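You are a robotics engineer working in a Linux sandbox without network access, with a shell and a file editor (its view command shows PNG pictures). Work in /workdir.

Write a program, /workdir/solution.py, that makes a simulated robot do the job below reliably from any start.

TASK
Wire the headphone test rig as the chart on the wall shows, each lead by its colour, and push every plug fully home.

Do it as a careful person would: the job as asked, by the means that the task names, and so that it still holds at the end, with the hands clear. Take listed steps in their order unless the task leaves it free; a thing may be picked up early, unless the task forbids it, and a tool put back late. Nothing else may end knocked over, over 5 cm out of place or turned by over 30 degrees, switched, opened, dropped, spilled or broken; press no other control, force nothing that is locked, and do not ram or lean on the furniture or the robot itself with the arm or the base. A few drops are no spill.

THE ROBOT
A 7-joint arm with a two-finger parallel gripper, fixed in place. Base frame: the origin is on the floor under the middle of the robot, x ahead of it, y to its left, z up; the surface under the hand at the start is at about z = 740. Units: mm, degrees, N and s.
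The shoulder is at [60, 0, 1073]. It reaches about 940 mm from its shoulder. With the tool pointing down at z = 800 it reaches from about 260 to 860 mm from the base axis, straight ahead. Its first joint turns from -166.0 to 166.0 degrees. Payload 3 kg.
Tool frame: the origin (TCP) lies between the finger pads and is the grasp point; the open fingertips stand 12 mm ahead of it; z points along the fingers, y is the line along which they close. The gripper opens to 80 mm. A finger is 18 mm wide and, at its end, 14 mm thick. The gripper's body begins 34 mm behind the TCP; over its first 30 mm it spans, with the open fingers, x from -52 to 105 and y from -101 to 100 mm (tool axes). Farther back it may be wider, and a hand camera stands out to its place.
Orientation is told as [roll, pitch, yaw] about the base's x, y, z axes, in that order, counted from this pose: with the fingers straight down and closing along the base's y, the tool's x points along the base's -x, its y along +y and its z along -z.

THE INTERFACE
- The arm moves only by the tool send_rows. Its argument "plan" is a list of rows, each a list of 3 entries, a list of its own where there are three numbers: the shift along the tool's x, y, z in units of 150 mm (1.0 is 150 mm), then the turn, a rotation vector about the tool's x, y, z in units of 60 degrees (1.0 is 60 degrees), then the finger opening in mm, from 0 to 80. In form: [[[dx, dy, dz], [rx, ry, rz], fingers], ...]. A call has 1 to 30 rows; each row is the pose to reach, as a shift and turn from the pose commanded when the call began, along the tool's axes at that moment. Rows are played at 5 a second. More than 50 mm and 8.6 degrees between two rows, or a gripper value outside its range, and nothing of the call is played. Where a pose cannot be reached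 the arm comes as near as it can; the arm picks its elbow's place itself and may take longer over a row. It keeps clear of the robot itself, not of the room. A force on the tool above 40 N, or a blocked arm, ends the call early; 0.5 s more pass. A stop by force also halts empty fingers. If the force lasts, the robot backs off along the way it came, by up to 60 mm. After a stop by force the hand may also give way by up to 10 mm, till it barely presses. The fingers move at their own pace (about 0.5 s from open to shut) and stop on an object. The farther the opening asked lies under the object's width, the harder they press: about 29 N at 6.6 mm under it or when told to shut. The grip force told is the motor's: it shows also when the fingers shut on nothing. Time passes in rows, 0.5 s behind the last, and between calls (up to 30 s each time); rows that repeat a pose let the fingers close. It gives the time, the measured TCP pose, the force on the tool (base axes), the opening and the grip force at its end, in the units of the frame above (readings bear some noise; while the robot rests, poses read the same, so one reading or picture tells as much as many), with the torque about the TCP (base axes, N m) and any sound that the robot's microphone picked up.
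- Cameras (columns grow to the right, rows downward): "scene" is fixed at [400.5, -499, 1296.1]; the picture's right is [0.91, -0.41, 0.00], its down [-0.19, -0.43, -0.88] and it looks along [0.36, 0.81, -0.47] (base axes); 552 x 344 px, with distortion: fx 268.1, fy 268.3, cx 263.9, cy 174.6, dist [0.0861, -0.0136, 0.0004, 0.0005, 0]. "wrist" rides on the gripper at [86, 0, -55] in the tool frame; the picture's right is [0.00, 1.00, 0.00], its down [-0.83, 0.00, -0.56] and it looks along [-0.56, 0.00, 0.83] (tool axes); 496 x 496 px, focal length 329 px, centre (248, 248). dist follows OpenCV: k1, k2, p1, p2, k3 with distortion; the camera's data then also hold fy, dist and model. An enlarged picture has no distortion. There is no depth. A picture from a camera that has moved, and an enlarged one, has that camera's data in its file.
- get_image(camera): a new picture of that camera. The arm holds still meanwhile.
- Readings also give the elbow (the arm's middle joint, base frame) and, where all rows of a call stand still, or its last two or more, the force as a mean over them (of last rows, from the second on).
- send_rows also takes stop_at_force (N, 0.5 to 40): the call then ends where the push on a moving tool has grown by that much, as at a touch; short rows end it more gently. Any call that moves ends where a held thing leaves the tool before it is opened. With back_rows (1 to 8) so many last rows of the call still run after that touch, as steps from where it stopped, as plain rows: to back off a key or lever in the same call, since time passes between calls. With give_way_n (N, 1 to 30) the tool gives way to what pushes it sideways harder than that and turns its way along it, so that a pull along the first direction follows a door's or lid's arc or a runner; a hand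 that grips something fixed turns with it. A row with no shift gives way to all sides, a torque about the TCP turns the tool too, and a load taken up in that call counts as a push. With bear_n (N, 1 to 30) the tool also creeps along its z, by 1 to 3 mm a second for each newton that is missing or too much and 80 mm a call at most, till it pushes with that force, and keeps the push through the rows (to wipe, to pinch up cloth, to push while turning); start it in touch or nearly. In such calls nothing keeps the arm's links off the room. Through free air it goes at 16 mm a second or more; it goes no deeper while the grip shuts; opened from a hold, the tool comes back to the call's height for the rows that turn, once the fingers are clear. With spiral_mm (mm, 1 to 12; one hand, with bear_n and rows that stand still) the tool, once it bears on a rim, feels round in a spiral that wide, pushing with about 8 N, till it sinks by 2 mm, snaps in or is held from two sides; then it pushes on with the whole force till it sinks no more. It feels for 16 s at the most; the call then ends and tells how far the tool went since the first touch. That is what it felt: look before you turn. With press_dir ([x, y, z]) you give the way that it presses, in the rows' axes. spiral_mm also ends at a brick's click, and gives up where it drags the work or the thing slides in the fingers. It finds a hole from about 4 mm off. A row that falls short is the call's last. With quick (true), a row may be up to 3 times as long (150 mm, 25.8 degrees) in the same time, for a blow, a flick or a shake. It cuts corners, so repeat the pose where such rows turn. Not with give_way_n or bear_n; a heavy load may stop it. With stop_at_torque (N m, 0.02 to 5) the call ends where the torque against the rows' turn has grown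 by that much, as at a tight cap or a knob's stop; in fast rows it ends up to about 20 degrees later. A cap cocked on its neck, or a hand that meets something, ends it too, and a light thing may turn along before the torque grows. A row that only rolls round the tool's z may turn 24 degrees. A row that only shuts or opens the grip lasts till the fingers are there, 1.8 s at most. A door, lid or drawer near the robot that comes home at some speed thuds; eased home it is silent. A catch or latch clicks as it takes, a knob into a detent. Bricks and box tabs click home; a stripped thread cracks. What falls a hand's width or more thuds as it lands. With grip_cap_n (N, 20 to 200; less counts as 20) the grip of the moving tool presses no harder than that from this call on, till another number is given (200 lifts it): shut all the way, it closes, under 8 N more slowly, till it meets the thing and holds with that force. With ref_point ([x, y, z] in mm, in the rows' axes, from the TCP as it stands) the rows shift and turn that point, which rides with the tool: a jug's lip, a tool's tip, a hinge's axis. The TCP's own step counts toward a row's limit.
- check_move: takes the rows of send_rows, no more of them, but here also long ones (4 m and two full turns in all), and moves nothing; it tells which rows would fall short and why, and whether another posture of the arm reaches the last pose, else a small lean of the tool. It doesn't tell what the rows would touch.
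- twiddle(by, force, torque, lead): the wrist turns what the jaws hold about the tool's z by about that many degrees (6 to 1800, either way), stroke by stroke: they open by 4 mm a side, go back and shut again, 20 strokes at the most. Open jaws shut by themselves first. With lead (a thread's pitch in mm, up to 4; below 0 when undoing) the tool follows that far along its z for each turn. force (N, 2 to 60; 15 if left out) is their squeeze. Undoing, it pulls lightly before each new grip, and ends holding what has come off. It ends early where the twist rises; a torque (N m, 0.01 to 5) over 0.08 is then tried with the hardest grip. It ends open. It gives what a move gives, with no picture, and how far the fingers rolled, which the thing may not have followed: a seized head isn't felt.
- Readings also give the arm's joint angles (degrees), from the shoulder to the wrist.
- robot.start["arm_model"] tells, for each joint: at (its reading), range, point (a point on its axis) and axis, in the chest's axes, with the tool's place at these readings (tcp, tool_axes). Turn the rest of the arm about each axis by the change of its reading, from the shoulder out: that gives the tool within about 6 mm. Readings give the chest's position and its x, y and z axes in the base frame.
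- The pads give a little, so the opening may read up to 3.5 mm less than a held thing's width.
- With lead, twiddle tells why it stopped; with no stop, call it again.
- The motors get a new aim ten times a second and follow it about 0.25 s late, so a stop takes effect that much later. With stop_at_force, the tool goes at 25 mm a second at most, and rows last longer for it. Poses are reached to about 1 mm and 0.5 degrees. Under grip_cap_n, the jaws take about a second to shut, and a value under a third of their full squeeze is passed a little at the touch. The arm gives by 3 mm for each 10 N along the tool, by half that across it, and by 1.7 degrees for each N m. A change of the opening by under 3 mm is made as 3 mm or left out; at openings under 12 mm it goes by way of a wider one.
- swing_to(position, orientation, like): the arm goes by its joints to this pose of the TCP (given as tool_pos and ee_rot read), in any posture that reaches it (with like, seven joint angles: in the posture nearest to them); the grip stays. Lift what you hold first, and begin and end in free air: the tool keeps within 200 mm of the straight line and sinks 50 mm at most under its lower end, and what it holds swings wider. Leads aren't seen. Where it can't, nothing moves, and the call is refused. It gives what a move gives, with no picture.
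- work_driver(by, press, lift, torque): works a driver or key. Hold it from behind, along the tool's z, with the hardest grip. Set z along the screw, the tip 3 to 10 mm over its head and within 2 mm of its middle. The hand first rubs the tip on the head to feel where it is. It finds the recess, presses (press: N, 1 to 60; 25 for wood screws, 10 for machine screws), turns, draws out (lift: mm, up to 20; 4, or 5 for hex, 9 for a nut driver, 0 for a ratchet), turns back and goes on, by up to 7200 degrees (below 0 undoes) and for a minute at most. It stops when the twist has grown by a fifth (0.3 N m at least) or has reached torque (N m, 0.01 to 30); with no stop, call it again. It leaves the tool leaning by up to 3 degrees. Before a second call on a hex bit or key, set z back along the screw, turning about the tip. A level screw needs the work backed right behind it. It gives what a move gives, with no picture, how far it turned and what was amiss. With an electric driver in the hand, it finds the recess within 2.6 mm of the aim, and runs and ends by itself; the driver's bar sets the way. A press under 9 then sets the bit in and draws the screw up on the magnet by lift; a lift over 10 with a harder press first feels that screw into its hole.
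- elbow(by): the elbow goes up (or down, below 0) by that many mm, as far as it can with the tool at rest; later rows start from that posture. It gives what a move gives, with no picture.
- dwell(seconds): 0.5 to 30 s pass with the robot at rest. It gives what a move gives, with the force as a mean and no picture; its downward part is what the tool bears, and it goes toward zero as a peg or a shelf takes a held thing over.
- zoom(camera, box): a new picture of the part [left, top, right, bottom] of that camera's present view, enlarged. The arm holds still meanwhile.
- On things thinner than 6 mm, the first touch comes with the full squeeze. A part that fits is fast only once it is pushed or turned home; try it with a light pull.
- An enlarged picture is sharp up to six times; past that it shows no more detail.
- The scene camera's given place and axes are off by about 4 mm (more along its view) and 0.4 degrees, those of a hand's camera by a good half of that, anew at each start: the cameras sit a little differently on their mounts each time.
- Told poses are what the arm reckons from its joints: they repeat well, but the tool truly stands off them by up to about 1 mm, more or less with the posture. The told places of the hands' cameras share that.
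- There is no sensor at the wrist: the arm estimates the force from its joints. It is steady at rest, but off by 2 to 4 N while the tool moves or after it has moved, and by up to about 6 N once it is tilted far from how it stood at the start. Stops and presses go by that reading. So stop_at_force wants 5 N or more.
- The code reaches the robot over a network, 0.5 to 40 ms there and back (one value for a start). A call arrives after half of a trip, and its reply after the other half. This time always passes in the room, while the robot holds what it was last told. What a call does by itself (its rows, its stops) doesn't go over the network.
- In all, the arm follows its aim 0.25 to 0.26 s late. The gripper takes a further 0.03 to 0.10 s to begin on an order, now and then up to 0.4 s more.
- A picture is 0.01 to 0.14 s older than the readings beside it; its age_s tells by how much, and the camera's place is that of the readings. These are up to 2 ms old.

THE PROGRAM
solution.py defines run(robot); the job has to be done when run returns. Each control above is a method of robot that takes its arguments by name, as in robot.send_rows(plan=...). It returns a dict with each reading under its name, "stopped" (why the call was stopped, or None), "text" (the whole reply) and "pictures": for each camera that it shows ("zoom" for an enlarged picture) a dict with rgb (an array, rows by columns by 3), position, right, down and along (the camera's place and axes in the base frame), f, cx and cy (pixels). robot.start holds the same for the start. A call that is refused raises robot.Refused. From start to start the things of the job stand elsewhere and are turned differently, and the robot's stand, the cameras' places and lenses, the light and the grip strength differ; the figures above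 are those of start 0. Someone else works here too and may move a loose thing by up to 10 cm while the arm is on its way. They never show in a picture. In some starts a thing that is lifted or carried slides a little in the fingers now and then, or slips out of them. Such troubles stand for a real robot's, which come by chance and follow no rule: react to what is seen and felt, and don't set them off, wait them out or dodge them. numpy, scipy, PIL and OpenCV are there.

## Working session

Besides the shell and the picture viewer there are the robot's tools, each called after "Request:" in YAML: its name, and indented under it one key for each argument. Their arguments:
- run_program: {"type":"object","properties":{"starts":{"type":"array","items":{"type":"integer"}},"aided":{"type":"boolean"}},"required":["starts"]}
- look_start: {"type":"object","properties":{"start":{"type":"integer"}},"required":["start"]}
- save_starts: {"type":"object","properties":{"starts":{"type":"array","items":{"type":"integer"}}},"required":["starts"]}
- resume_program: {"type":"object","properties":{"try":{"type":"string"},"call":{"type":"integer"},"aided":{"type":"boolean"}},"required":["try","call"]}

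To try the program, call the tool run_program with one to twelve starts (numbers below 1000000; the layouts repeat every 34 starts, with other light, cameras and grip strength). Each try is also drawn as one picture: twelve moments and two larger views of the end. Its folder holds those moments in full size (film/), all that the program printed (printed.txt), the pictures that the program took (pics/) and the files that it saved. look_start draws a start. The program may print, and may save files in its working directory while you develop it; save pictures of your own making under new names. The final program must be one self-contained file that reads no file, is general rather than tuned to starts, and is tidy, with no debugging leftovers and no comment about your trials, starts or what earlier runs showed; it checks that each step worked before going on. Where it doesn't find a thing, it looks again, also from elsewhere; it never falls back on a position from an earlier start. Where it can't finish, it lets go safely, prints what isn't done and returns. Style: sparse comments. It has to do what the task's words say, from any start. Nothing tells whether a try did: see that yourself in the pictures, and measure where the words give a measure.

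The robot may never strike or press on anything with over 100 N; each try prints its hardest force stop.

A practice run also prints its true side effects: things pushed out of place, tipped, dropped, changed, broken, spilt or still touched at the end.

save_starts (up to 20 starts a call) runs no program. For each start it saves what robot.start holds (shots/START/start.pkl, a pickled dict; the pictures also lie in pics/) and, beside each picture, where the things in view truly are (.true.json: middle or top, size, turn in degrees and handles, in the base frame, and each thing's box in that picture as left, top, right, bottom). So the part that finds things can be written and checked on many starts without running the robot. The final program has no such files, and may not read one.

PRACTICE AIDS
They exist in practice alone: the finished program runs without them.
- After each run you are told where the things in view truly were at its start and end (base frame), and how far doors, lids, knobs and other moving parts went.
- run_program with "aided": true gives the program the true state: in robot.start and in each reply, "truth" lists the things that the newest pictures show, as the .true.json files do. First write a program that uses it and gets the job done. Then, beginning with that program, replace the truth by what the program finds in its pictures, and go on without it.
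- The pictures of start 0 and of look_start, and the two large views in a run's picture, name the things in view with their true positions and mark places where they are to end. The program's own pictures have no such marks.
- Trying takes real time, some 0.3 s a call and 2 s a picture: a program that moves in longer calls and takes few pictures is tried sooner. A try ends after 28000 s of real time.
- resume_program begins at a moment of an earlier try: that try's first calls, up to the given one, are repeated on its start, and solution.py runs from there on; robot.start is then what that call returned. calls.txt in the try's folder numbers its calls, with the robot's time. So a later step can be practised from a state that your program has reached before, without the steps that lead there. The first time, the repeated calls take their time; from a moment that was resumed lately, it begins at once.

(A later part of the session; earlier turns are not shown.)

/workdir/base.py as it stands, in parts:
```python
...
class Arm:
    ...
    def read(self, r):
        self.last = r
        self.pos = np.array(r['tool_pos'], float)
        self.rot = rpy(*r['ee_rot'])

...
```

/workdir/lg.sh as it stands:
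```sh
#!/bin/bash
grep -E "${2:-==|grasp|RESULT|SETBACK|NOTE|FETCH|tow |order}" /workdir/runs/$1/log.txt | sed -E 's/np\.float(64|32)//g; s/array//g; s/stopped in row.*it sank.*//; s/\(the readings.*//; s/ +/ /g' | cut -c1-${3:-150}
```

```bash
cd /workdir && for s in 5 8 19; do echo "--- $s"; ./lg.sh 011_start$s "grasp|RESULT|SETBACK|NOTE|FETCH" 110; done
```

```text
--- 5
 30.1 #19 grasp 5.2 ([11, 0, -8, 0, 3], (10.9), 140)
 47.9 #31 RESULT white 0 gap [ 0.4 -0.3 -0. ] 0.943926 heard: snap
 54.3 #37 grasp 0.0 ([4, 0, -8, 0, 5], (9.6), 158)
 72.0 #49 RESULT white 2 gap [-0.5 -0.4 -0. ] 0.85294116 heard: snap
 97.8 #67 grasp 1.2 ([4, 0, -8, 0, 5], (9.9), 164)
 117.8 #79 RESULT blue 4 gap [ 1.7 0.1 -0. ] 0.7941176 heard: snap
 125.6 #85 grasp 1.8 ([0, -12, -14, 0, 5], (8.7), 170)
 146.7 #97 RESULT blue 6 gap [ 1.7 0. -0. ] 0.4998529 heard: snap
 160.6 #107 grasp 0.5 ([4, 0, -8, 0, 5], (6.0), 80)
 178.4 #119 RESULT orange 11 gap [ 0.1 -0.1 -0. ] 1.0 heard: snap
 185.5 #125 grasp 4.5 ([0, -24, -20, 0, 5], (6.8), 154)
 210.3 #137 RESULT orange 9 gap [ 0.7 -0.4 -0. ] 1.0 heard: snap
 217.9 #143 FETCH red [-198. 204.] [-319. 51.] -31 -10
 243.2 #159 grasp 0.0 ([4, 0, -8, 0, 5], (10.7), 145)
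 261.5 #171 RESULT red 1 gap [ 0.4 -0.1 -0. ] 1.0 heard: snap
 268.0 #177 grasp 0.7 ([4, 12, -14, 0, 5], (8.0), 181)
 286.7 #189 RESULT red 3 gap [ 0.2 -0.2 0. ] 1.0 heard: snap
 291.7 #193 FETCH green [-216. -327.] [-308. -378.] -41 -36
 313.6 #209 grasp 0.4 ([4, 0, -14, 0, 5], (10.2), 155)
 332.7 #221 RESULT green 8 gap [-0.2 -0.3 0. ] 1.0 heard: snap
 339.8 #227 grasp 0.9 ([4, -12, -2, 0, 5], (6.6), 80)
 358.8 #239 RESULT green 10 gap [-0.4 -0.3 -0. ] 1.0 heard: snap
 361.4 #241 FETCH yellow [-209. 14.] [-315. -168.] -41 -5
 381.8 #255 grasp 0.4 ([4, 0, -14, 0, 5], (9.2), 181)
 402.6 #267 RESULT yellow 5 gap [ 2.1 0.3 -0. ] 1.0 heard: snap
 409.3 #273 grasp 0.4 ([4, 0, -14, 0, 5], (9.2), 166)
 429.1 #285 RESULT yellow 7 gap [ 5. 0. -0.] 1.0 
--- 8
 29.8 #19 grasp 2.2 ([4, 0, -14, 0, 3], (9.2), 153)
 49.4 #31 RESULT yellow 7 gap [ 1.7 -0. -0. ] 1.0 heard: snap
 57.3 #37 grasp 0.4 ([4, 0, -14, 0, 5], (9.2), 177)
 78.1 #49 RESULT yellow 5 gap [ 2.7 -0.2 -0. ] 0.95470774 heard: snap
 91.2 #59 grasp 0.0 ([4, 0, -8, 0, 5], (10.7), 165)
 109.9 #71 RESULT red 3 gap [ 0.5 -0.4 -0. ] 1.0 heard: snap
 117.0 #77 grasp 0.0 ([4, 0, -8, 0, 5], (10.7), 155)
 136.2 #89 RESULT red 1 gap [ 0.3 -0.1 -0. ] 1.0 heard: snap
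 146.5 #97 grasp 0.7 ([4, 12, -14, 0, 5], (10.2), 103)
 165.1 #109 RESULT green 8 gap [-0.8 0.3 -0. ] 1.0 heard: snap
 172.1 #115 grasp 1.2 ([4, 12, -14, 0, 5], (6.8), 93)
 190.2 #127 RESULT green 10 gap [ 0. -0.1 -0. ] 1.0 heard: snap
 192.7 #129 FETCH white [-177. 39.] [-309. 68.] 33 20
 213.8 #143 grasp 0.0 ([4, 0, -8, 0, 5], (10.7), 147)
 233.1 #155 RESULT white 0 gap [-0.2 -0.1 -0. ] 0.83311135 heard: snap
 240.2 #161 grasp 0.7 ([4, 12, -14, 0, 5], (7.1), 182)
 259.4 #173 RESULT white 2 gap [-0. -0.1 -0. ] 1.0 heard: snap
 262.2 #175 FETCH blue [-238. -45.] [-299. 156.] 48 -3
 284.2 #189 grasp 0.4 ([4, 0, -14, 0, 5], (9.2), 164)
 304.4 #201 RESULT blue 6 gap [ 2.1 0.1 -0. ] 0.79499215 heard: snap
 310.9 #207 grasp 0.4 ([4, -12, -8, 0, 5], (9.9), 163)
 330.6 #219 RESULT blue 4 gap [ 1.8 -0.2 -0. ] 0.7941176 heard: snap
 333.0 #221 FETCH orange [-211. -94.] [-308. 20.] 23 10
 352.7 #235 grasp 0.9 ([4, 0, -14, 0, 5], (10.2), 124)
 371.0 #247 RESULT orange 9 gap [-0.5 0. -0. ] 1.0 heard: snap
 378.2 #253 grasp 0.0 ([4, 0, -8, 0, 5], (10.7), 55)
 397.6 #265 RESULT orange 11 gap [-0.6 0.1 -0. ] 1.0 heard: snap
--- 19
 30.1 #19 grasp 0.0 ([4, 0, -8, 0, 5], (10.7), 135)
 48.3 #31 RESULT white 0 gap [-0.5 -0.1 -0. ] 0.7919019 heard: snap
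 55.3 #37 grasp 2.0 ([4, 24, -8, 0, 5], (10.7), 159)
 73.7 #49 RESULT white 2 gap [ 0.2 0.2 -0. ] 0.7352941 heard: snap
 87.8 #59 grasp 0.0 ([4, 0, -8, 0, 5], (10.7), 80)
 106.3 #71 RESULT orange 11 gap [-0.2 0.2 -0. ] 1.0 heard: snap
 114.2 #77 grasp 0.4 ([4, 0, -14, 0, 5], (10.2), 143)
 133.4 #89 RESULT orange 9 gap [-0.3 0. -0. ] 1.0 heard: snap
 147.4 #99 grasp 0.4 ([4, 0, -14, 0, 5], (9.2), 167)
 167.0 #111 RESULT yellow 7 gap [ 0.3 0.2 -0. ] 1.0 heard: snap
 173.8 #117 grasp 0.4 ([4, 0, -14, 0, 5], (9.2), 183)
 194.2 #129 RESULT yellow 5 gap [ 0.6 0.1 -0. ] 1.0 heard: snap
 202.5 #135 FETCH blue [-271. -148.] [-312. -229.] -37 -20
 229.9 #151 grasp 0.0 ([4, 0, -8, 0, 5], (9.9), 165)
 251.0 #163 RESULT blue 4 gap [ 0.2 0.1 -0. ] 0.7941176 heard: snap
 258.4 #169 grasp 0.4 ([4, 0, -14, 0, 5], (9.2), 175)
 279.1 #181 RESULT blue 6 gap [ 0.4 0. -0. ] 0.4153451 heard: snap
 285.9 #185 FETCH red [-173. 293.] [-308. 296.] -34 -51
 313.0 #201 grasp 0.0 ([4, 0, -8, 0, 5], (10.7), 164)
 332.2 #213 RESULT red 3 gap [-0.4 0.1 -0. ] 1.0 heard: snap
 339.4 #219 grasp 0.0 ([4, 0, -8, 0, 5], (10.7), 146)
 358.9 #231 RESULT red 1 gap [-0.3 0.1 -0. ] 1.0 heard: snap
 362.8 #233 FETCH green [-192. -336.] [-308. -304.] 28 22
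 382.1 #247 grasp 0.4 ([4, 0, -14, 0, 5], (10.2), 156)
 400.7 #259 RESULT green 8 gap [-0.7 -0. 0. ] 1.0 heard: snap
 407.6 #265 grasp 0.3 ([4, 0, -8, 0, 5], (6.4), 99)
 426.9 #277 RESULT green 10 gap [-0.2 -0.1 -0. ] 1.0 heard: snap
```

```bash
cd /workdir && ./lg.sh 011_start5 "." 260 | grep -E "#(27[0-9]|28[0-9]) " | grep -v found; echo; ./lg.sh 011_start0 "." 260 | grep -B22 -A1 "RESULT green 8" | grep -v found; sed -n 1,400p runs/011_start5/calls.txt | grep -E "^ *(27[89]|28[0-2])" | cut -c1-300
```

```text
 409.3 #273 fit yellow [-0.6 1. 0.1 0.4 -0.7 0.4] [1. 1.]
 409.3 #273 stereo [-156.1 -102.7 747.1] yaw -70 tilt -0.7 | err [ 1.8 1.5 -0.9] yaw 0.5 | true z 748.0 tilt -0
 409.3 #273 fit yellow [ 0.5 0. -0. -0.3 -0. 0.3] [1.]
 409.3 #273 flat [-156. -103.2 747. ] yaw -71 tilt -0.0 | err [ 2. 1. -1.] yaw 0.2 | true z 748.0 tilt -0
 409.3 #273 grasp 0.4 ([4, 0, -14, 0, 5], (9.2), 166)
 412.3 #275 down [0.1 0.1 0.6] [ 1.1 -0.6 0.1]
 413.4 #276 gripped 13.7 [0.1 0.1 0.7] [ 1.2 -0.5 0.3]
 417.3 #277 carried 13.7 [0.8 0.8 1. ] [22.2, 36.4, 8.5, 117.5, -5.1, 12.9, -11.4]
 417.3 #278 carried [-62. -76.8 784.9] yaw -0 tilt -0.0 | err [ 0.2 0.7 -1.1] yaw -0.3 | true z 786.0 tilt -0
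 417.3 #278 fit yellow [ 0.6 -0.1 0. -0.1 0. 0.4] [0.88]
 417.3 #278 carried fit [-61.4 -76.9 784.9] yaw -0 tilt 0.0 | err [ 0.9 0.6 -1.1] yaw -0.4 | true z 786.0 tilt -0
 417.3 #278 fit yellow [-2.1 -0.3 1.2 -0.1 0. 0.1] [0.88]
 417.3 #278 carried free [-64.1 -77.1 786.1] yaw -0 tilt 0.0 | err [-1.9 0.5 0.1] yaw -0.4 | true z 786.0 tilt -0
 417.3 #278 ring 0.71 [ 1.4 -0. 0. ]
 424.3 #280 spiral [-4.4 0. 0. ] [-0.3 0.4 1.1] 
 425.8 #281 push [-3.4 -0.2 -0.7] [-20.5 2.5 5.8] 
 429.1 #285 fit yellow [-5. -0.1 0. 0.3 0. 0.3] [1.]
 429.1 #285 seated [-17.6 -77.1 785. ] yaw 0 tilt 0.0 | err [ 0. -0.3 0. ] yaw 0.3 | true z 785.0 tilt -0
 429.1 #285 RESULT yellow 7 gap [ 5. 0. -0.] 1.0 

 318.1 #217 fit green [ 0.7 -0.5 -0. -1.9 -0. -0.1] [0.88]
 318.1 #217 order [('green', 1)] 0.0 under []
 318.1 #217 == green 8 [(([-122., -110.]), 58)] [0] 4.7
 318.1 #217 overhead [-121.7 -110.1 746. ] yaw 58 tilt -0.0 | err [ 0.4 0.2 -0. ] yaw 0.2 | true z 746.0 tilt -0
 322.8 #221 fit green [ 1.2 -0.1 0.6 -0.2 0.3 -0.2] [1. 1.]
 322.8 #221 stereo [-121. -109.1 746.6] yaw 58 tilt 0.3 | err [1.2 1.2 0.6] yaw -0.1 | true z 746.0 tilt -0
 322.8 #221 fit green [ 0.4 -0.1 0. 0. 0. -0.1] [1.]
 322.8 #221 flat [-120.7 -108.8 746. ] yaw 58 tilt 0.0 | err [1.5 1.5 0. ] yaw -0.1 | true z 746.0 tilt -0
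 322.8 #221 grasp 3.0 ([11, -12, -14, 0, 5], (7.5), 208)
 326.1 #223 down [ 0.6 -0. 4.2] [-1.6 0.1 10.5]
 327.3 #224 gripped 10.0 [ 0.9 -1. 4.3] [ 0.5 -1.5 8.6]
 330.6 #225 carried 9.7 [0.1 0.8 1. ] [50.4, 35.7, -20.2, 119.7, 51.2, 18.1, -57.8]
 330.6 #226 carried [ -46.7 -118.8 780.9] yaw 0 tilt 0.2 | err [ 0. -0.2 0.9] yaw 0.1 | true z 780.0 tilt -0
 330.6 #226 fit green [-1.3 -0. 0. 0.6 0. -0.2] [0.82]
 330.6 #226 carried fit [ -48. -118.8 780.9] yaw 1 tilt 0.2 | err [-1.3 -0.2 0.9] yaw 0.7 | true z 780.0 tilt -0
 330.6 #226 fit green [ 4.4 0.3 -1.9 -0.6 3. -0.3] [1.]
 330.6 #226 carried free [ -42.2 -118.5 779. ] yaw -1 tilt 3.2 | err [ 4.5 0. -1. ] yaw -0.5 | true z 780.0 tilt -0
 330.6 #226 ring -0.0 [0. 0. 0.]
 335.6 #228 spiral [ 0.6 -0. 5.2] [-0.1 0.1 -0.1] stopped in row 5: the held thing left the tool; the commanded pose is now the measured one
 337.1 #229 push [ 7.3 -0.3 5.6] [ 0.5 -0.6 -0.4] 
 340.5 #233 fit green [-7.3 -0.3 0. 0.3 0. 0. ] [0.97]
 340.5 #233 seated [ -21.3 -119.3 785. ] yaw 0 tilt 0.0 | err [-0.8 0. 1.1] yaw 0.4 | true z 783.9 tilt 2
 340.5 #233 RESULT green 8 gap [ 7.3 0.2 -0. ] 0.9705882 
278 417.3 s zoom
279 419.0 s send_rows
280 424.3 s send_rows
281 425.8 s send_rows
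282 426.7 s send_rows
```

```bash
cd /workdir && ls runs/011_start5 runs/011_start5/film; for s in 0 5 8 19; do ./lg.sh 011_start$s "spiral|push" 90 | paste - - | cut -c1-170; done
```

```text
runs/011_start5:
calls.txt
dbg.pkl
film
film.png
log.txt
pics
printed.txt
solution.py

runs/011_start5/film:
00_0s.png
01_29s.png
02_50s.png
03_74s.png
04_102s.png
05_128s.png
06_161s.png
07_193s.png
08_242s.png
09_303s.png
10_359s.png
11_436s.png
 41.8 #26 spiral [-0.6 0.1 -0.4] [-2.8 -0.8 -0.5] heard: snap 	 43.3 #27 push [-0.3 0.2 -0.9] [-21.2 -1.7 5.2] heard: snap
 65.6 #44 spiral [-0.9 -0. -0.4] [-2.5 1. 1.7] heard: snap 	 67.1 #45 push [-0.9 -0.1 -0.6] [-18.8 -1.1 4.8] heard: snap
 97.0 #66 spiral [ 0.3 0.1 -0.2] [-1.9 0.1 -1.7] heard: snap 	 98.5 #67 push [ 0.5 0. -0.7] [-18.3 3.5 2.5] heard: snap
 121.2 #84 spiral [ 0.4 -0.3 -1.7] [-2.5 0.6 0.8] heard: snap 	 122.7 #85 push [ 0.6 -0.4 -1.9] [-20.2 2.7 4.8] heard: snap
 179.4 #122 spiral [-1.8 -0.3 -0.3] [-1.4 0.4 -0.5] heard: snap 	 181.0 #123 push [-1.6 -0.4 -0.6] [-20. 1.4 3.9] heard: snap
 206.3 #140 spiral [-1.1 -0. -0.3] [-1.3 -0.4 0.4] heard: snap 	 207.8 #141 push [-1. -0.1 -0.6] [-19.8 0. 3.9] heard: snap
 240.0 #162 spiral [-0.2 0.1 -0.3] [-1.1 0.3 -1.7] heard: snap 	 241.6 #163 push [-0.1 0.2 -1.1] [-19.7 -0.7 4.1] heard: snap
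 265.4 #180 spiral [-0.2 -0.1 -0.3] [-1.6 -0.3 -1.6] heard: snap 	 267.0 #181 push [-0.2 -0.1 -0.7] [-19.9 -2.4 3.1] heard: snap
 311.1 #210 spiral [-1.2 -0.1 0. ] [-1.6 1. -1.5] heard: snap 	 312.7 #211 push [-1. -0.4 -0.4] [-19.9 4.6 3.5] heard: snap
 335.6 #228 spiral [ 0.6 -0. 5.2] [-0.1 0.1 -0.1] stopped in row 5: the held thing left th	 337.1 #229 push [ 7.3 -0.3 5.6] [ 0.5 -0.6 -0.4] 
 376.4 #256 spiral [-0.5 -0.4 -0.5] [-3.1 -0.4 1. ] heard: snap 	 377.9 #257 push [-0.2 -0.4 -1.2] [-21.5 -0.3 5.6] heard: snap
 405.9 #274 spiral [-0.2 -0.4 -1.7] [-0.8 -1.3 -0.3] heard: snap 	 407.4 #275 push [ 0.1 -0.3 -2.3] [-17.5 -0.2 3.2] heard: snap
 43.2 #26 spiral [-1.2 0. -0.1] [ 0.6 0.9 -0.4] heard: snap 	 44.8 #27 push [-1.1 0.1 -0.5] [-20.2 -1.9 5.5] heard: snap
 67.2 #44 spiral [-0.4 -0.2 -0.3] [-0.2 0.4 0.5] heard: snap 	 68.7 #45 push [-0.3 -0.3 -0.6] [-21.4 -0.4 6. ] heard: snap
 112.9 #74 spiral [-1.3 0. -0.5] [-1.4 -0. -1.5] heard: snap 	 114.4 #75 push [-1.2 0. -0.9] [-22.6 0.3 3.9] heard: snap
 141.8 #92 spiral [-1.3 -0.2 -0.1] [-0.8 2. -0.5] heard: snap 	 143.3 #93 push [-1.2 -0.3 -0.6] [-22.6 3.6 5.2] heard: snap
 173.6 #114 spiral [-1.3 0.2 -0.5] [-0.7 -0.3 0.1] heard: snap 	 175.1 #115 push [-1.2 0. -0.5] [-23.6 6.3 6.6] heard: snap
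 205.5 #132 spiral [-4.3 0.5 0. ] [-1.8 0.4 0.5] heard: snap 	 207.0 #133 push [-4.1 0.4 -0. ] [-20.7 3.6 5. ] heard: snap
 256.8 #166 spiral [-1.5 0.3 0.2] [ 0.4 -0.1 -1.6] heard: snap 	 258.4 #167 push [-1.4 0.4 -0.2] [-21.2 -2. 3.8] heard: snap
 281.7 #184 spiral [-0.2 0.1 -0. ] [-2.4 -1.4 0.4] heard: snap 	 283.2 #185 push [-0. -0. -0.2] [-22.4 -1.8 4.6] heard: snap
 327.4 #216 spiral [-0.5 0.1 0.3] [-0. 0.3 1.6] heard: snap 	 328.9 #217 push [-0.5 0.1 0. ] [-19.7 3.2 6.1] heard: snap
 353.9 #234 spiral [ 0.1 -0.1 -0.1] [-0.1 0.1 -1. ] heard: snap 	 355.4 #235 push [ 0.2 -0.2 -0.3] [-21. 5.3 4.5] heard: snap
 397.9 #262 spiral [-4.9 -0.3 -0.4] [-1.3 -0.5 -0.4] heard: snap 	 399.5 #263 push [-4.8 -0.2 -0.4] [-22.6 0.9 5.5] heard: snap
 424.3 #280 spiral [-4.4 0. 0. ] [-0.3 0.4 1.1] 	 425.8 #281 push [-3.4 -0.2 -0.7] [-20.5 2.5 5.8] 
 44.7 #26 spiral [ 0.7 -0.3 -0.8] [-1.3 -1.4 -1.2] heard: snap 	 46.2 #27 push [ 0.9 -0.4 -1.5] [-22.8 1.4 5.2] heard: snap
 73.1 #44 spiral [ 1. -0.2 -2.2] [-1.6 0.1 -0.5] heard: snap 	 74.7 #45 push [ 1.5 -0.1 -3. ] [-20.1 -0. 3.4] heard: snap
 105.2 #66 spiral [ 0.1 0. -0.5] [-2.5 -0.1 -0.6] heard: snap 	 106.7 #67 push [ 0.4 0.1 -1. ] [-23.3 -0. 5.6] heard: snap
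 131.2 #84 spiral [ 1.3 0.1 -0.4] [-0.7 0.6 -1.3] heard: snap 	 132.8 #85 push [ 1.8 -0.1 -1.4] [-21.6 -0.4 5.2] heard: snap
 160.2 #104 spiral [-0.1 -0.1 0.6] [-1.8 0.7 -1.7] heard: snap 	 161.7 #105 push [ 0. -0.2 -0.1] [-22.6 3.9 3.5] heard: snap
 185.5 #122 spiral [ 2.3 -0.3 -1. ] [-2.3 0.9 0.3] heard: snap 	 187.0 #123 push [ 2.7 -0.3 -1.6] [-22.4 5.8 3.9] heard: snap
 228.1 #150 spiral [0.5 0.3 0.2] [-1.1 1.9 -1.4] heard: snap 	 229.7 #151 push [ 1.1 0.4 -1.2] [-23.2 -0.7 4.2] heard: snap
 254.5 #168 spiral [ 2.6 -0.4 -0.2] [-2.3 0.7 -0.9] heard: snap 	 256.0 #169 push [ 2.9 -0.1 -1.3] [-22.3 0.7 4. ] heard: snap
 299.5 #196 spiral [-0.6 -0.4 -0.3] [-2.2 0.9 -2.5] heard: snap 	 301.0 #197 push [-0.4 -0.4 -0.8] [-23.6 2.4 3.9] heard: snap
 325.7 #214 spiral [ 0.2 0. -1.3] [-2.1 1.8 0.2] heard: snap 	 327.2 #215 push [ 0.7 -0. -2. ] [-21.7 2. 5.4] heard: snap
 366.1 #242 spiral [-0.3 -0.4 0.1] [-4.2 0.2 -1. ] heard: snap 	 367.6 #243 push [-0.2 -0.5 -0.5] [-24.8 4.1 3.4] heard: snap
 392.7 #260 spiral [ 2.4 -0.4 -1.4] [-1.4 0.6 0.9] heard: snap 	 394.2 #261 push [ 2.8 -0.5 -2. ] [-22.9 7.8 5.9] heard: snap
 43.3 #26 spiral [ 1. -0.3 -0. ] [ 0.1 0.5 -0.8] heard: snap 	 44.9 #27 push [ 1.2 -0.1 -0.8] [-19.4 -2. 5.1] heard: snap
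 68.8 #44 spiral [ 0.9 -0.3 -0.8] [ 0.7 0.7 -0.1] heard: snap 	 70.3 #45 push [ 1.3 -0.3 -1.5] [-19.2 -0.1 6.4] heard: snap
 101.4 #66 spiral [ 1.1 -0.1 -0.1] [-0. 0.6 0.1] heard: snap 	 103.0 #67 push [ 1.3 -0.3 -0.7] [-20.6 5.8 5.5] heard: snap
 128.4 #84 spiral [ 1. 0.1 -1.1] [-0.6 0.6 0.2] heard: snap 	 130.0 #85 push [ 1.3 0.1 -1.5] [-20.4 4.1 4.8] heard: snap
 162.1 #106 spiral [-0.4 -0.2 -0.3] [-0. 0.6 0.6] heard: snap 	 163.6 #107 push [-0.3 -0.3 -0.6] [-20.2 2.8 5.2] heard: snap
 189.2 #124 spiral [ 1.5 -0.1 -1.9] [0.5 0.4 0.3] heard: snap 	 190.8 #125 push [ 2.1 0. -2.7] [-17.5 0.9 3.5] heard: snap
 246.1 #158 spiral [ 0.4 -0.1 -0.1] [-1.7 -0. 0.7] heard: snap 	 247.6 #159 push [ 0.5 -0. -0.6] [-21.9 0.8 5.9] heard: snap
 274.4 #176 spiral [ 1.6 0.2 -1.5] [-1.5 0.8 1. ] heard: snap 	 275.9 #177 push [ 2. 0.2 -2.1] [-19. 2.5 6.2] heard: snap
 327.3 #208 spiral [ 1.1 0.2 -0.4] [-0.8 0.3 0.6] heard: snap 	 328.8 #209 push [ 1.2 0.3 -1. ] [-21.3 -0.2 6.3] heard: snap
 354.0 #226 spiral [ 1.6 0.1 -1. ] [-0.5 1.6 0.1] heard: snap 	 355.5 #227 push [ 1.8 0.1 -1.2] [-20.7 0. 5.9] heard: snap
 395.8 #254 spiral [ 1. -0.2 -0.1] [ 0.1 1.2 -0.8] heard: snap 	 397.3 #255 push [ 1.1 -0.2 -0.4] [-19.2 3.6 4.2] heard: snap
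 421.9 #272 spiral [ 1.5 -0.4 -0.4] [-1.3 -0.3 -0.4] heard: snap 	 423.5 #273 push [ 1.9 -0.4 -0.8] [-21. 4.3 5.7] heard: snap
```

```bash
cd /workdir && for s in 0 5 8 19; do ./lg.sh 011_start$s " seated " 100 | awk '{printf "%s%s ", $4,($4=="["?$5:"")}'; echo; done; python3 dbg.py 011_start5 97,49,278,285 400
```

```text
[-14.5 [-14.1 [-13.9 [-14.3 [-13.8 [-13.7 [-14.1 [-13.6 [-14.3 [-21.3 [-14. [-14.6 
[-14.4 [-13.5 [-14. [-13.9 [-14.1 [-14.7 [-14.4 [-14.2 [-13.8 [-13.6 [-14.5 [-17.6 
[-13.8 [-14.3 [-14.5 [-14.3 [-13.2 [-14. [-13.8 [-14. [-13.9 [-14.1 [-13.5 [-13.4 
[-13.5 [-14.2 [-13.8 [-13.7 [-13.3 [-13.7 [-13.2 [-13.6 [-13.6 [-13.7 [-13.3 [-13.8 
```

View /workdir/view/m.png

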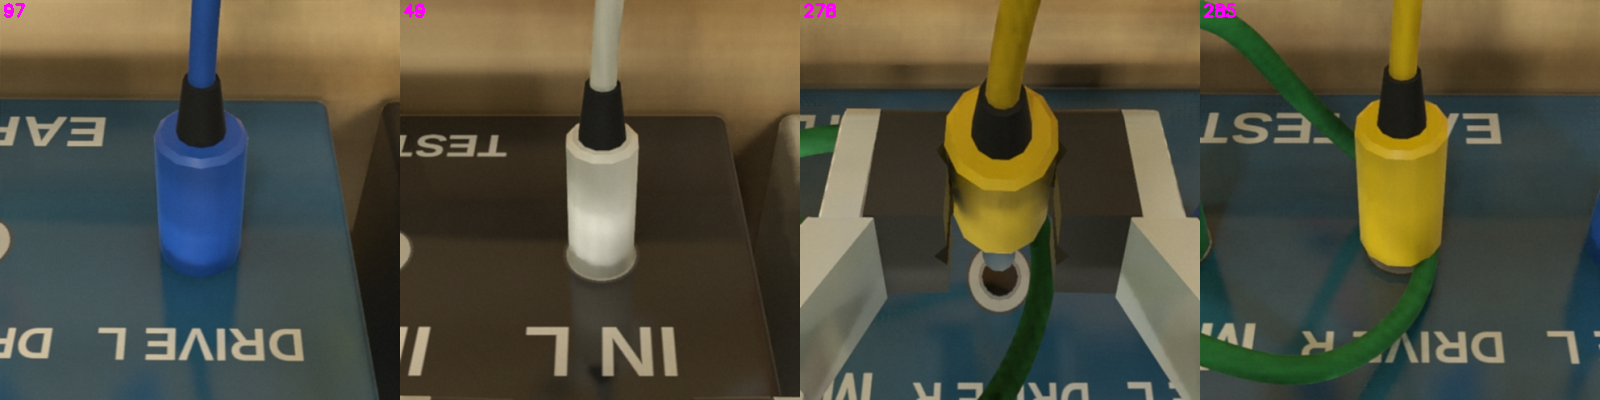

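```bash
cd /workdir && python3 - <<'E'
import re
for s in (0,5,8,19):
    L=open(f'runs/011_start{s}/log.txt').read().splitlines()
    out=[];tw=[];dn=[];st=[];rg=[]
    num=lambda l:[float(x) for x in re.findall(r'-?\d+\.\d*',l)][1:]
    for i,l in enumerate(L):
        if 'carried fit' in l:
            a=num(L[i-1]); b=num(L[i+1]); out.append('%s %.1f q%.2f/%.2f'%(L[i-1].split()[3][0],a[0],a[-1],b[-1]))
        if 'towed' in l: tw.append((L[i-1].split()[-1],l.split()[-1]))
        if ' down [' in l: dn.append(num(l)[2])
        if ' stereo' in l: st.append(min(num(L[i-1])[-2:]))
        if ' ring ' in l: a=num(l); rg.append('%.2f:%.1f,%.1f'%tuple(a[:3]))
    print(s,'; '.join(out)); print('  tow',tw,'down',dn,'stereo',st); print('  ',' '.join(rg))
E
grep -h -E " (rig|calibrate) " runs/011_start*/log.txt | cut -c1-150
```

```text
0 w -1.1 q0.55/0.66; w 3.3 q0.47/0.52; o 1.3 q0.79/0.85; o 1.3 q0.68/0.85; y 0.1 q0.78/0.78; y 0.7 q0.82/0.88; r -0.4 q0.79/0.82; r -0.6 q0.85/0.85; g 0.4 q0.94/0.97; g -1.3 q0.82/1.00; b 0.8 q0.91/0.79; b 0.4 q0.87/0.79
  tow [('2.7', '2.7'), ('3.0', '3.0')] down [-0.3, 0.3, 2.8, 0.4, 0.3, -0.0, -0.0, 0.0, 0.4, 4.2, 0.4, -0.3] stereo [0.91, 0.82, 1.0, 1.0, 1.0, 1.0, 1.0, 1.0, 1.0, 1.0, 1.0, 1.0]
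   0.00:0.0,0.0 0.00:0.0,0.0 0.00:0.0,0.0 0.00:0.0,0.0 0.77:2.8,0.1 0.87:2.8,-0.0 0.00:0.0,0.0 -0.00:0.0,0.0 -0.00:0.0,0.0 -0.00:0.0,0.0 0.89:1.0,0.1 0.80:1.4,0.1
5 w -0.2 q0.57/0.54; w -0.0 q0.55/0.55; b 0.9 q1.00/0.91; b 0.7 q0.95/0.66; o -1.3 q0.65/0.79; o -1.2 q0.79/0.85; r -0.4 q0.77/0.78; r 2.9 q0.88/0.91; g 0.2 q0.94/0.94; g 0.8 q0.74/0.76; y -2.6 q0.95/0.94; y 0.6 q0.88/0.88
  tow [('2.2', '2.2'), ('2.5', '2.5'), ('2.5', '2.4')] down [2.3, -0.4, 2.3, 2.7, 0.2, 0.2, 0.5, -0.3, 0.2, 0.7, 0.5, 0.6] stereo [0.97, 0.97, 1.0, 1.0, 1.0, 1.0, 1.0, 1.0, 1.0, 1.0, 1.0, 1.0]
   -0.00:0.0,0.0 0.00:0.0,0.0 0.95:1.7,0.1 0.89:1.8,0.1 -0.00:0.0,0.0 0.00:0.0,0.0 -0.00:0.0,0.0 0.00:0.0,0.0 0.00:0.0,0.0 -0.00:0.0,0.0 0.71:1.6,0.4 0.71:1.4,-0.0
8 y 1.8 q0.94/0.94; y 3.1 q0.91/0.94; r -0.5 q0.76/0.94; r 1.9 q0.85/0.90; g -0.1 q1.00/1.00; g 2.0 q0.88/0.88; w 0.5 q0.62/0.62; w 3.7 q0.75/0.75; b 0.3 q1.00/0.94; b 1.9 q0.85/0.85; o -1.5 q0.91/0.88; o 2.3 q0.71/0.79
  tow [('2.8', '2.8'), ('3.0', '3.0'), ('3.0', '3.0')] down [2.4, -0.1, 0.1, -0.1, 0.3, -0.3, 0.6, -0.0, -0.0, -0.2, -0.0, -0.1] stereo [1.0, 1.0, 1.0, 1.0, 1.0, 1.0, 0.95, 0.94, 1.0, 1.0, 1.0, 1.0]
   0.86:1.9,0.0 0.67:2.4,-0.0 0.00:0.0,0.0 -0.00:0.0,0.0 0.00:0.0,0.0 -0.00:0.0,0.0 0.00:0.0,0.0 0.00:0.0,0.0 0.75:2.2,0.2 0.91:1.7,-0.0 0.00:0.0,0.0 -0.00:0.0,0.0
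19 w 0.1 q0.63/0.60; w 4.1 q0.64/0.61; o 1.1 q0.88/0.85; o 0.8 q0.91/0.88; y 0.1 q0.85/0.85; y 1.3 q0.91/0.88; b 1.0 q1.00/0.88; b -0.8 q0.96/0.81; r 0.2 q0.88/0.94; r 1.4 q0.87/0.93; g 0.5 q0.97/1.00; g -1.3 q1.00/1.00
  tow [('2.7', '2.7'), ('2.7', '2.7'), ('2.9', '2.9')] down [-0.0, -0.0, -0.4, -0.2, 0.7, 0.2, -0.3, 0.5, 0.3, -0.2, -0.3, 0.2] stereo [0.97, 0.97, 1.0, 1.0, 1.0, 1.0, 1.0, 1.0, 1.0, 1.0, 1.0, 1.0]
   0.00:0.0,0.0 0.00:0.0,0.0 0.00:0.0,0.0 0.00:0.0,0.0 0.76:1.0,0.1 0.81:0.9,0.1 0.90:1.0,0.2 0.83:0.9,0.2 0.00:0.0,0.0 -0.00:0.0,0.0 -0.00:0.0,0.0 -0.00:0.0,0.0
  10.6 #7 calibrate [-2.66  1.48  0.24 -0.14  0.04 -0.51 -0.99  0.42  0.34  0.05] 20 0.11950877258160797 [-0.2  0.   0.1  0.2 -0.5  0.3  1.2  0.5]
  10.6 #7 rig 0.7435805201530457 12 [5.567e+02 3.984e+02 3.000e-01] 45.05181505275936
  10.6 #7 calibrate [ 0.85  1.65 -3.77 -0.23  0.14  0.18  1.28 -0.93 -0.21 -0.07] 20 0.09830981055521137 [-0.7  0.5  0.8  0.1 -0.6  0.4  0.7  0.3]
  10.6 #7 rig 0.7186278104782104 12 [ 5.920e+02  4.319e+02 -2.000e-01] 44.93301137523681
  10.4 #7 calibrate [-0.65 -1.3   5.2  -0.21  0.06 -0.1  -1.57  0.06  0.61 -0.04] 20 0.13965228625131607 [ 0.1 -0.6  1.   1.2  0.1 -0.6  0.7  1.5]
  10.4 #7 rig 0.6451289057731628 12 [592.2 433.8   0.6] 44.964517694691125
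  10.6 #7 calibrate [ 1.83 -1.19 -2.35  0.02  0.11 -0.03 -0.39  0.67  0.29 -0.09] 20 0.19071253218970868 [-0.  -0.  -0.1  0.2 -0.3  0.3  0.6 -0. ]
  10.6 #7 rig 0.5453966856002808 12 [6.275e+02 3.976e+02 3.000e-01] 44.91123059147326
```

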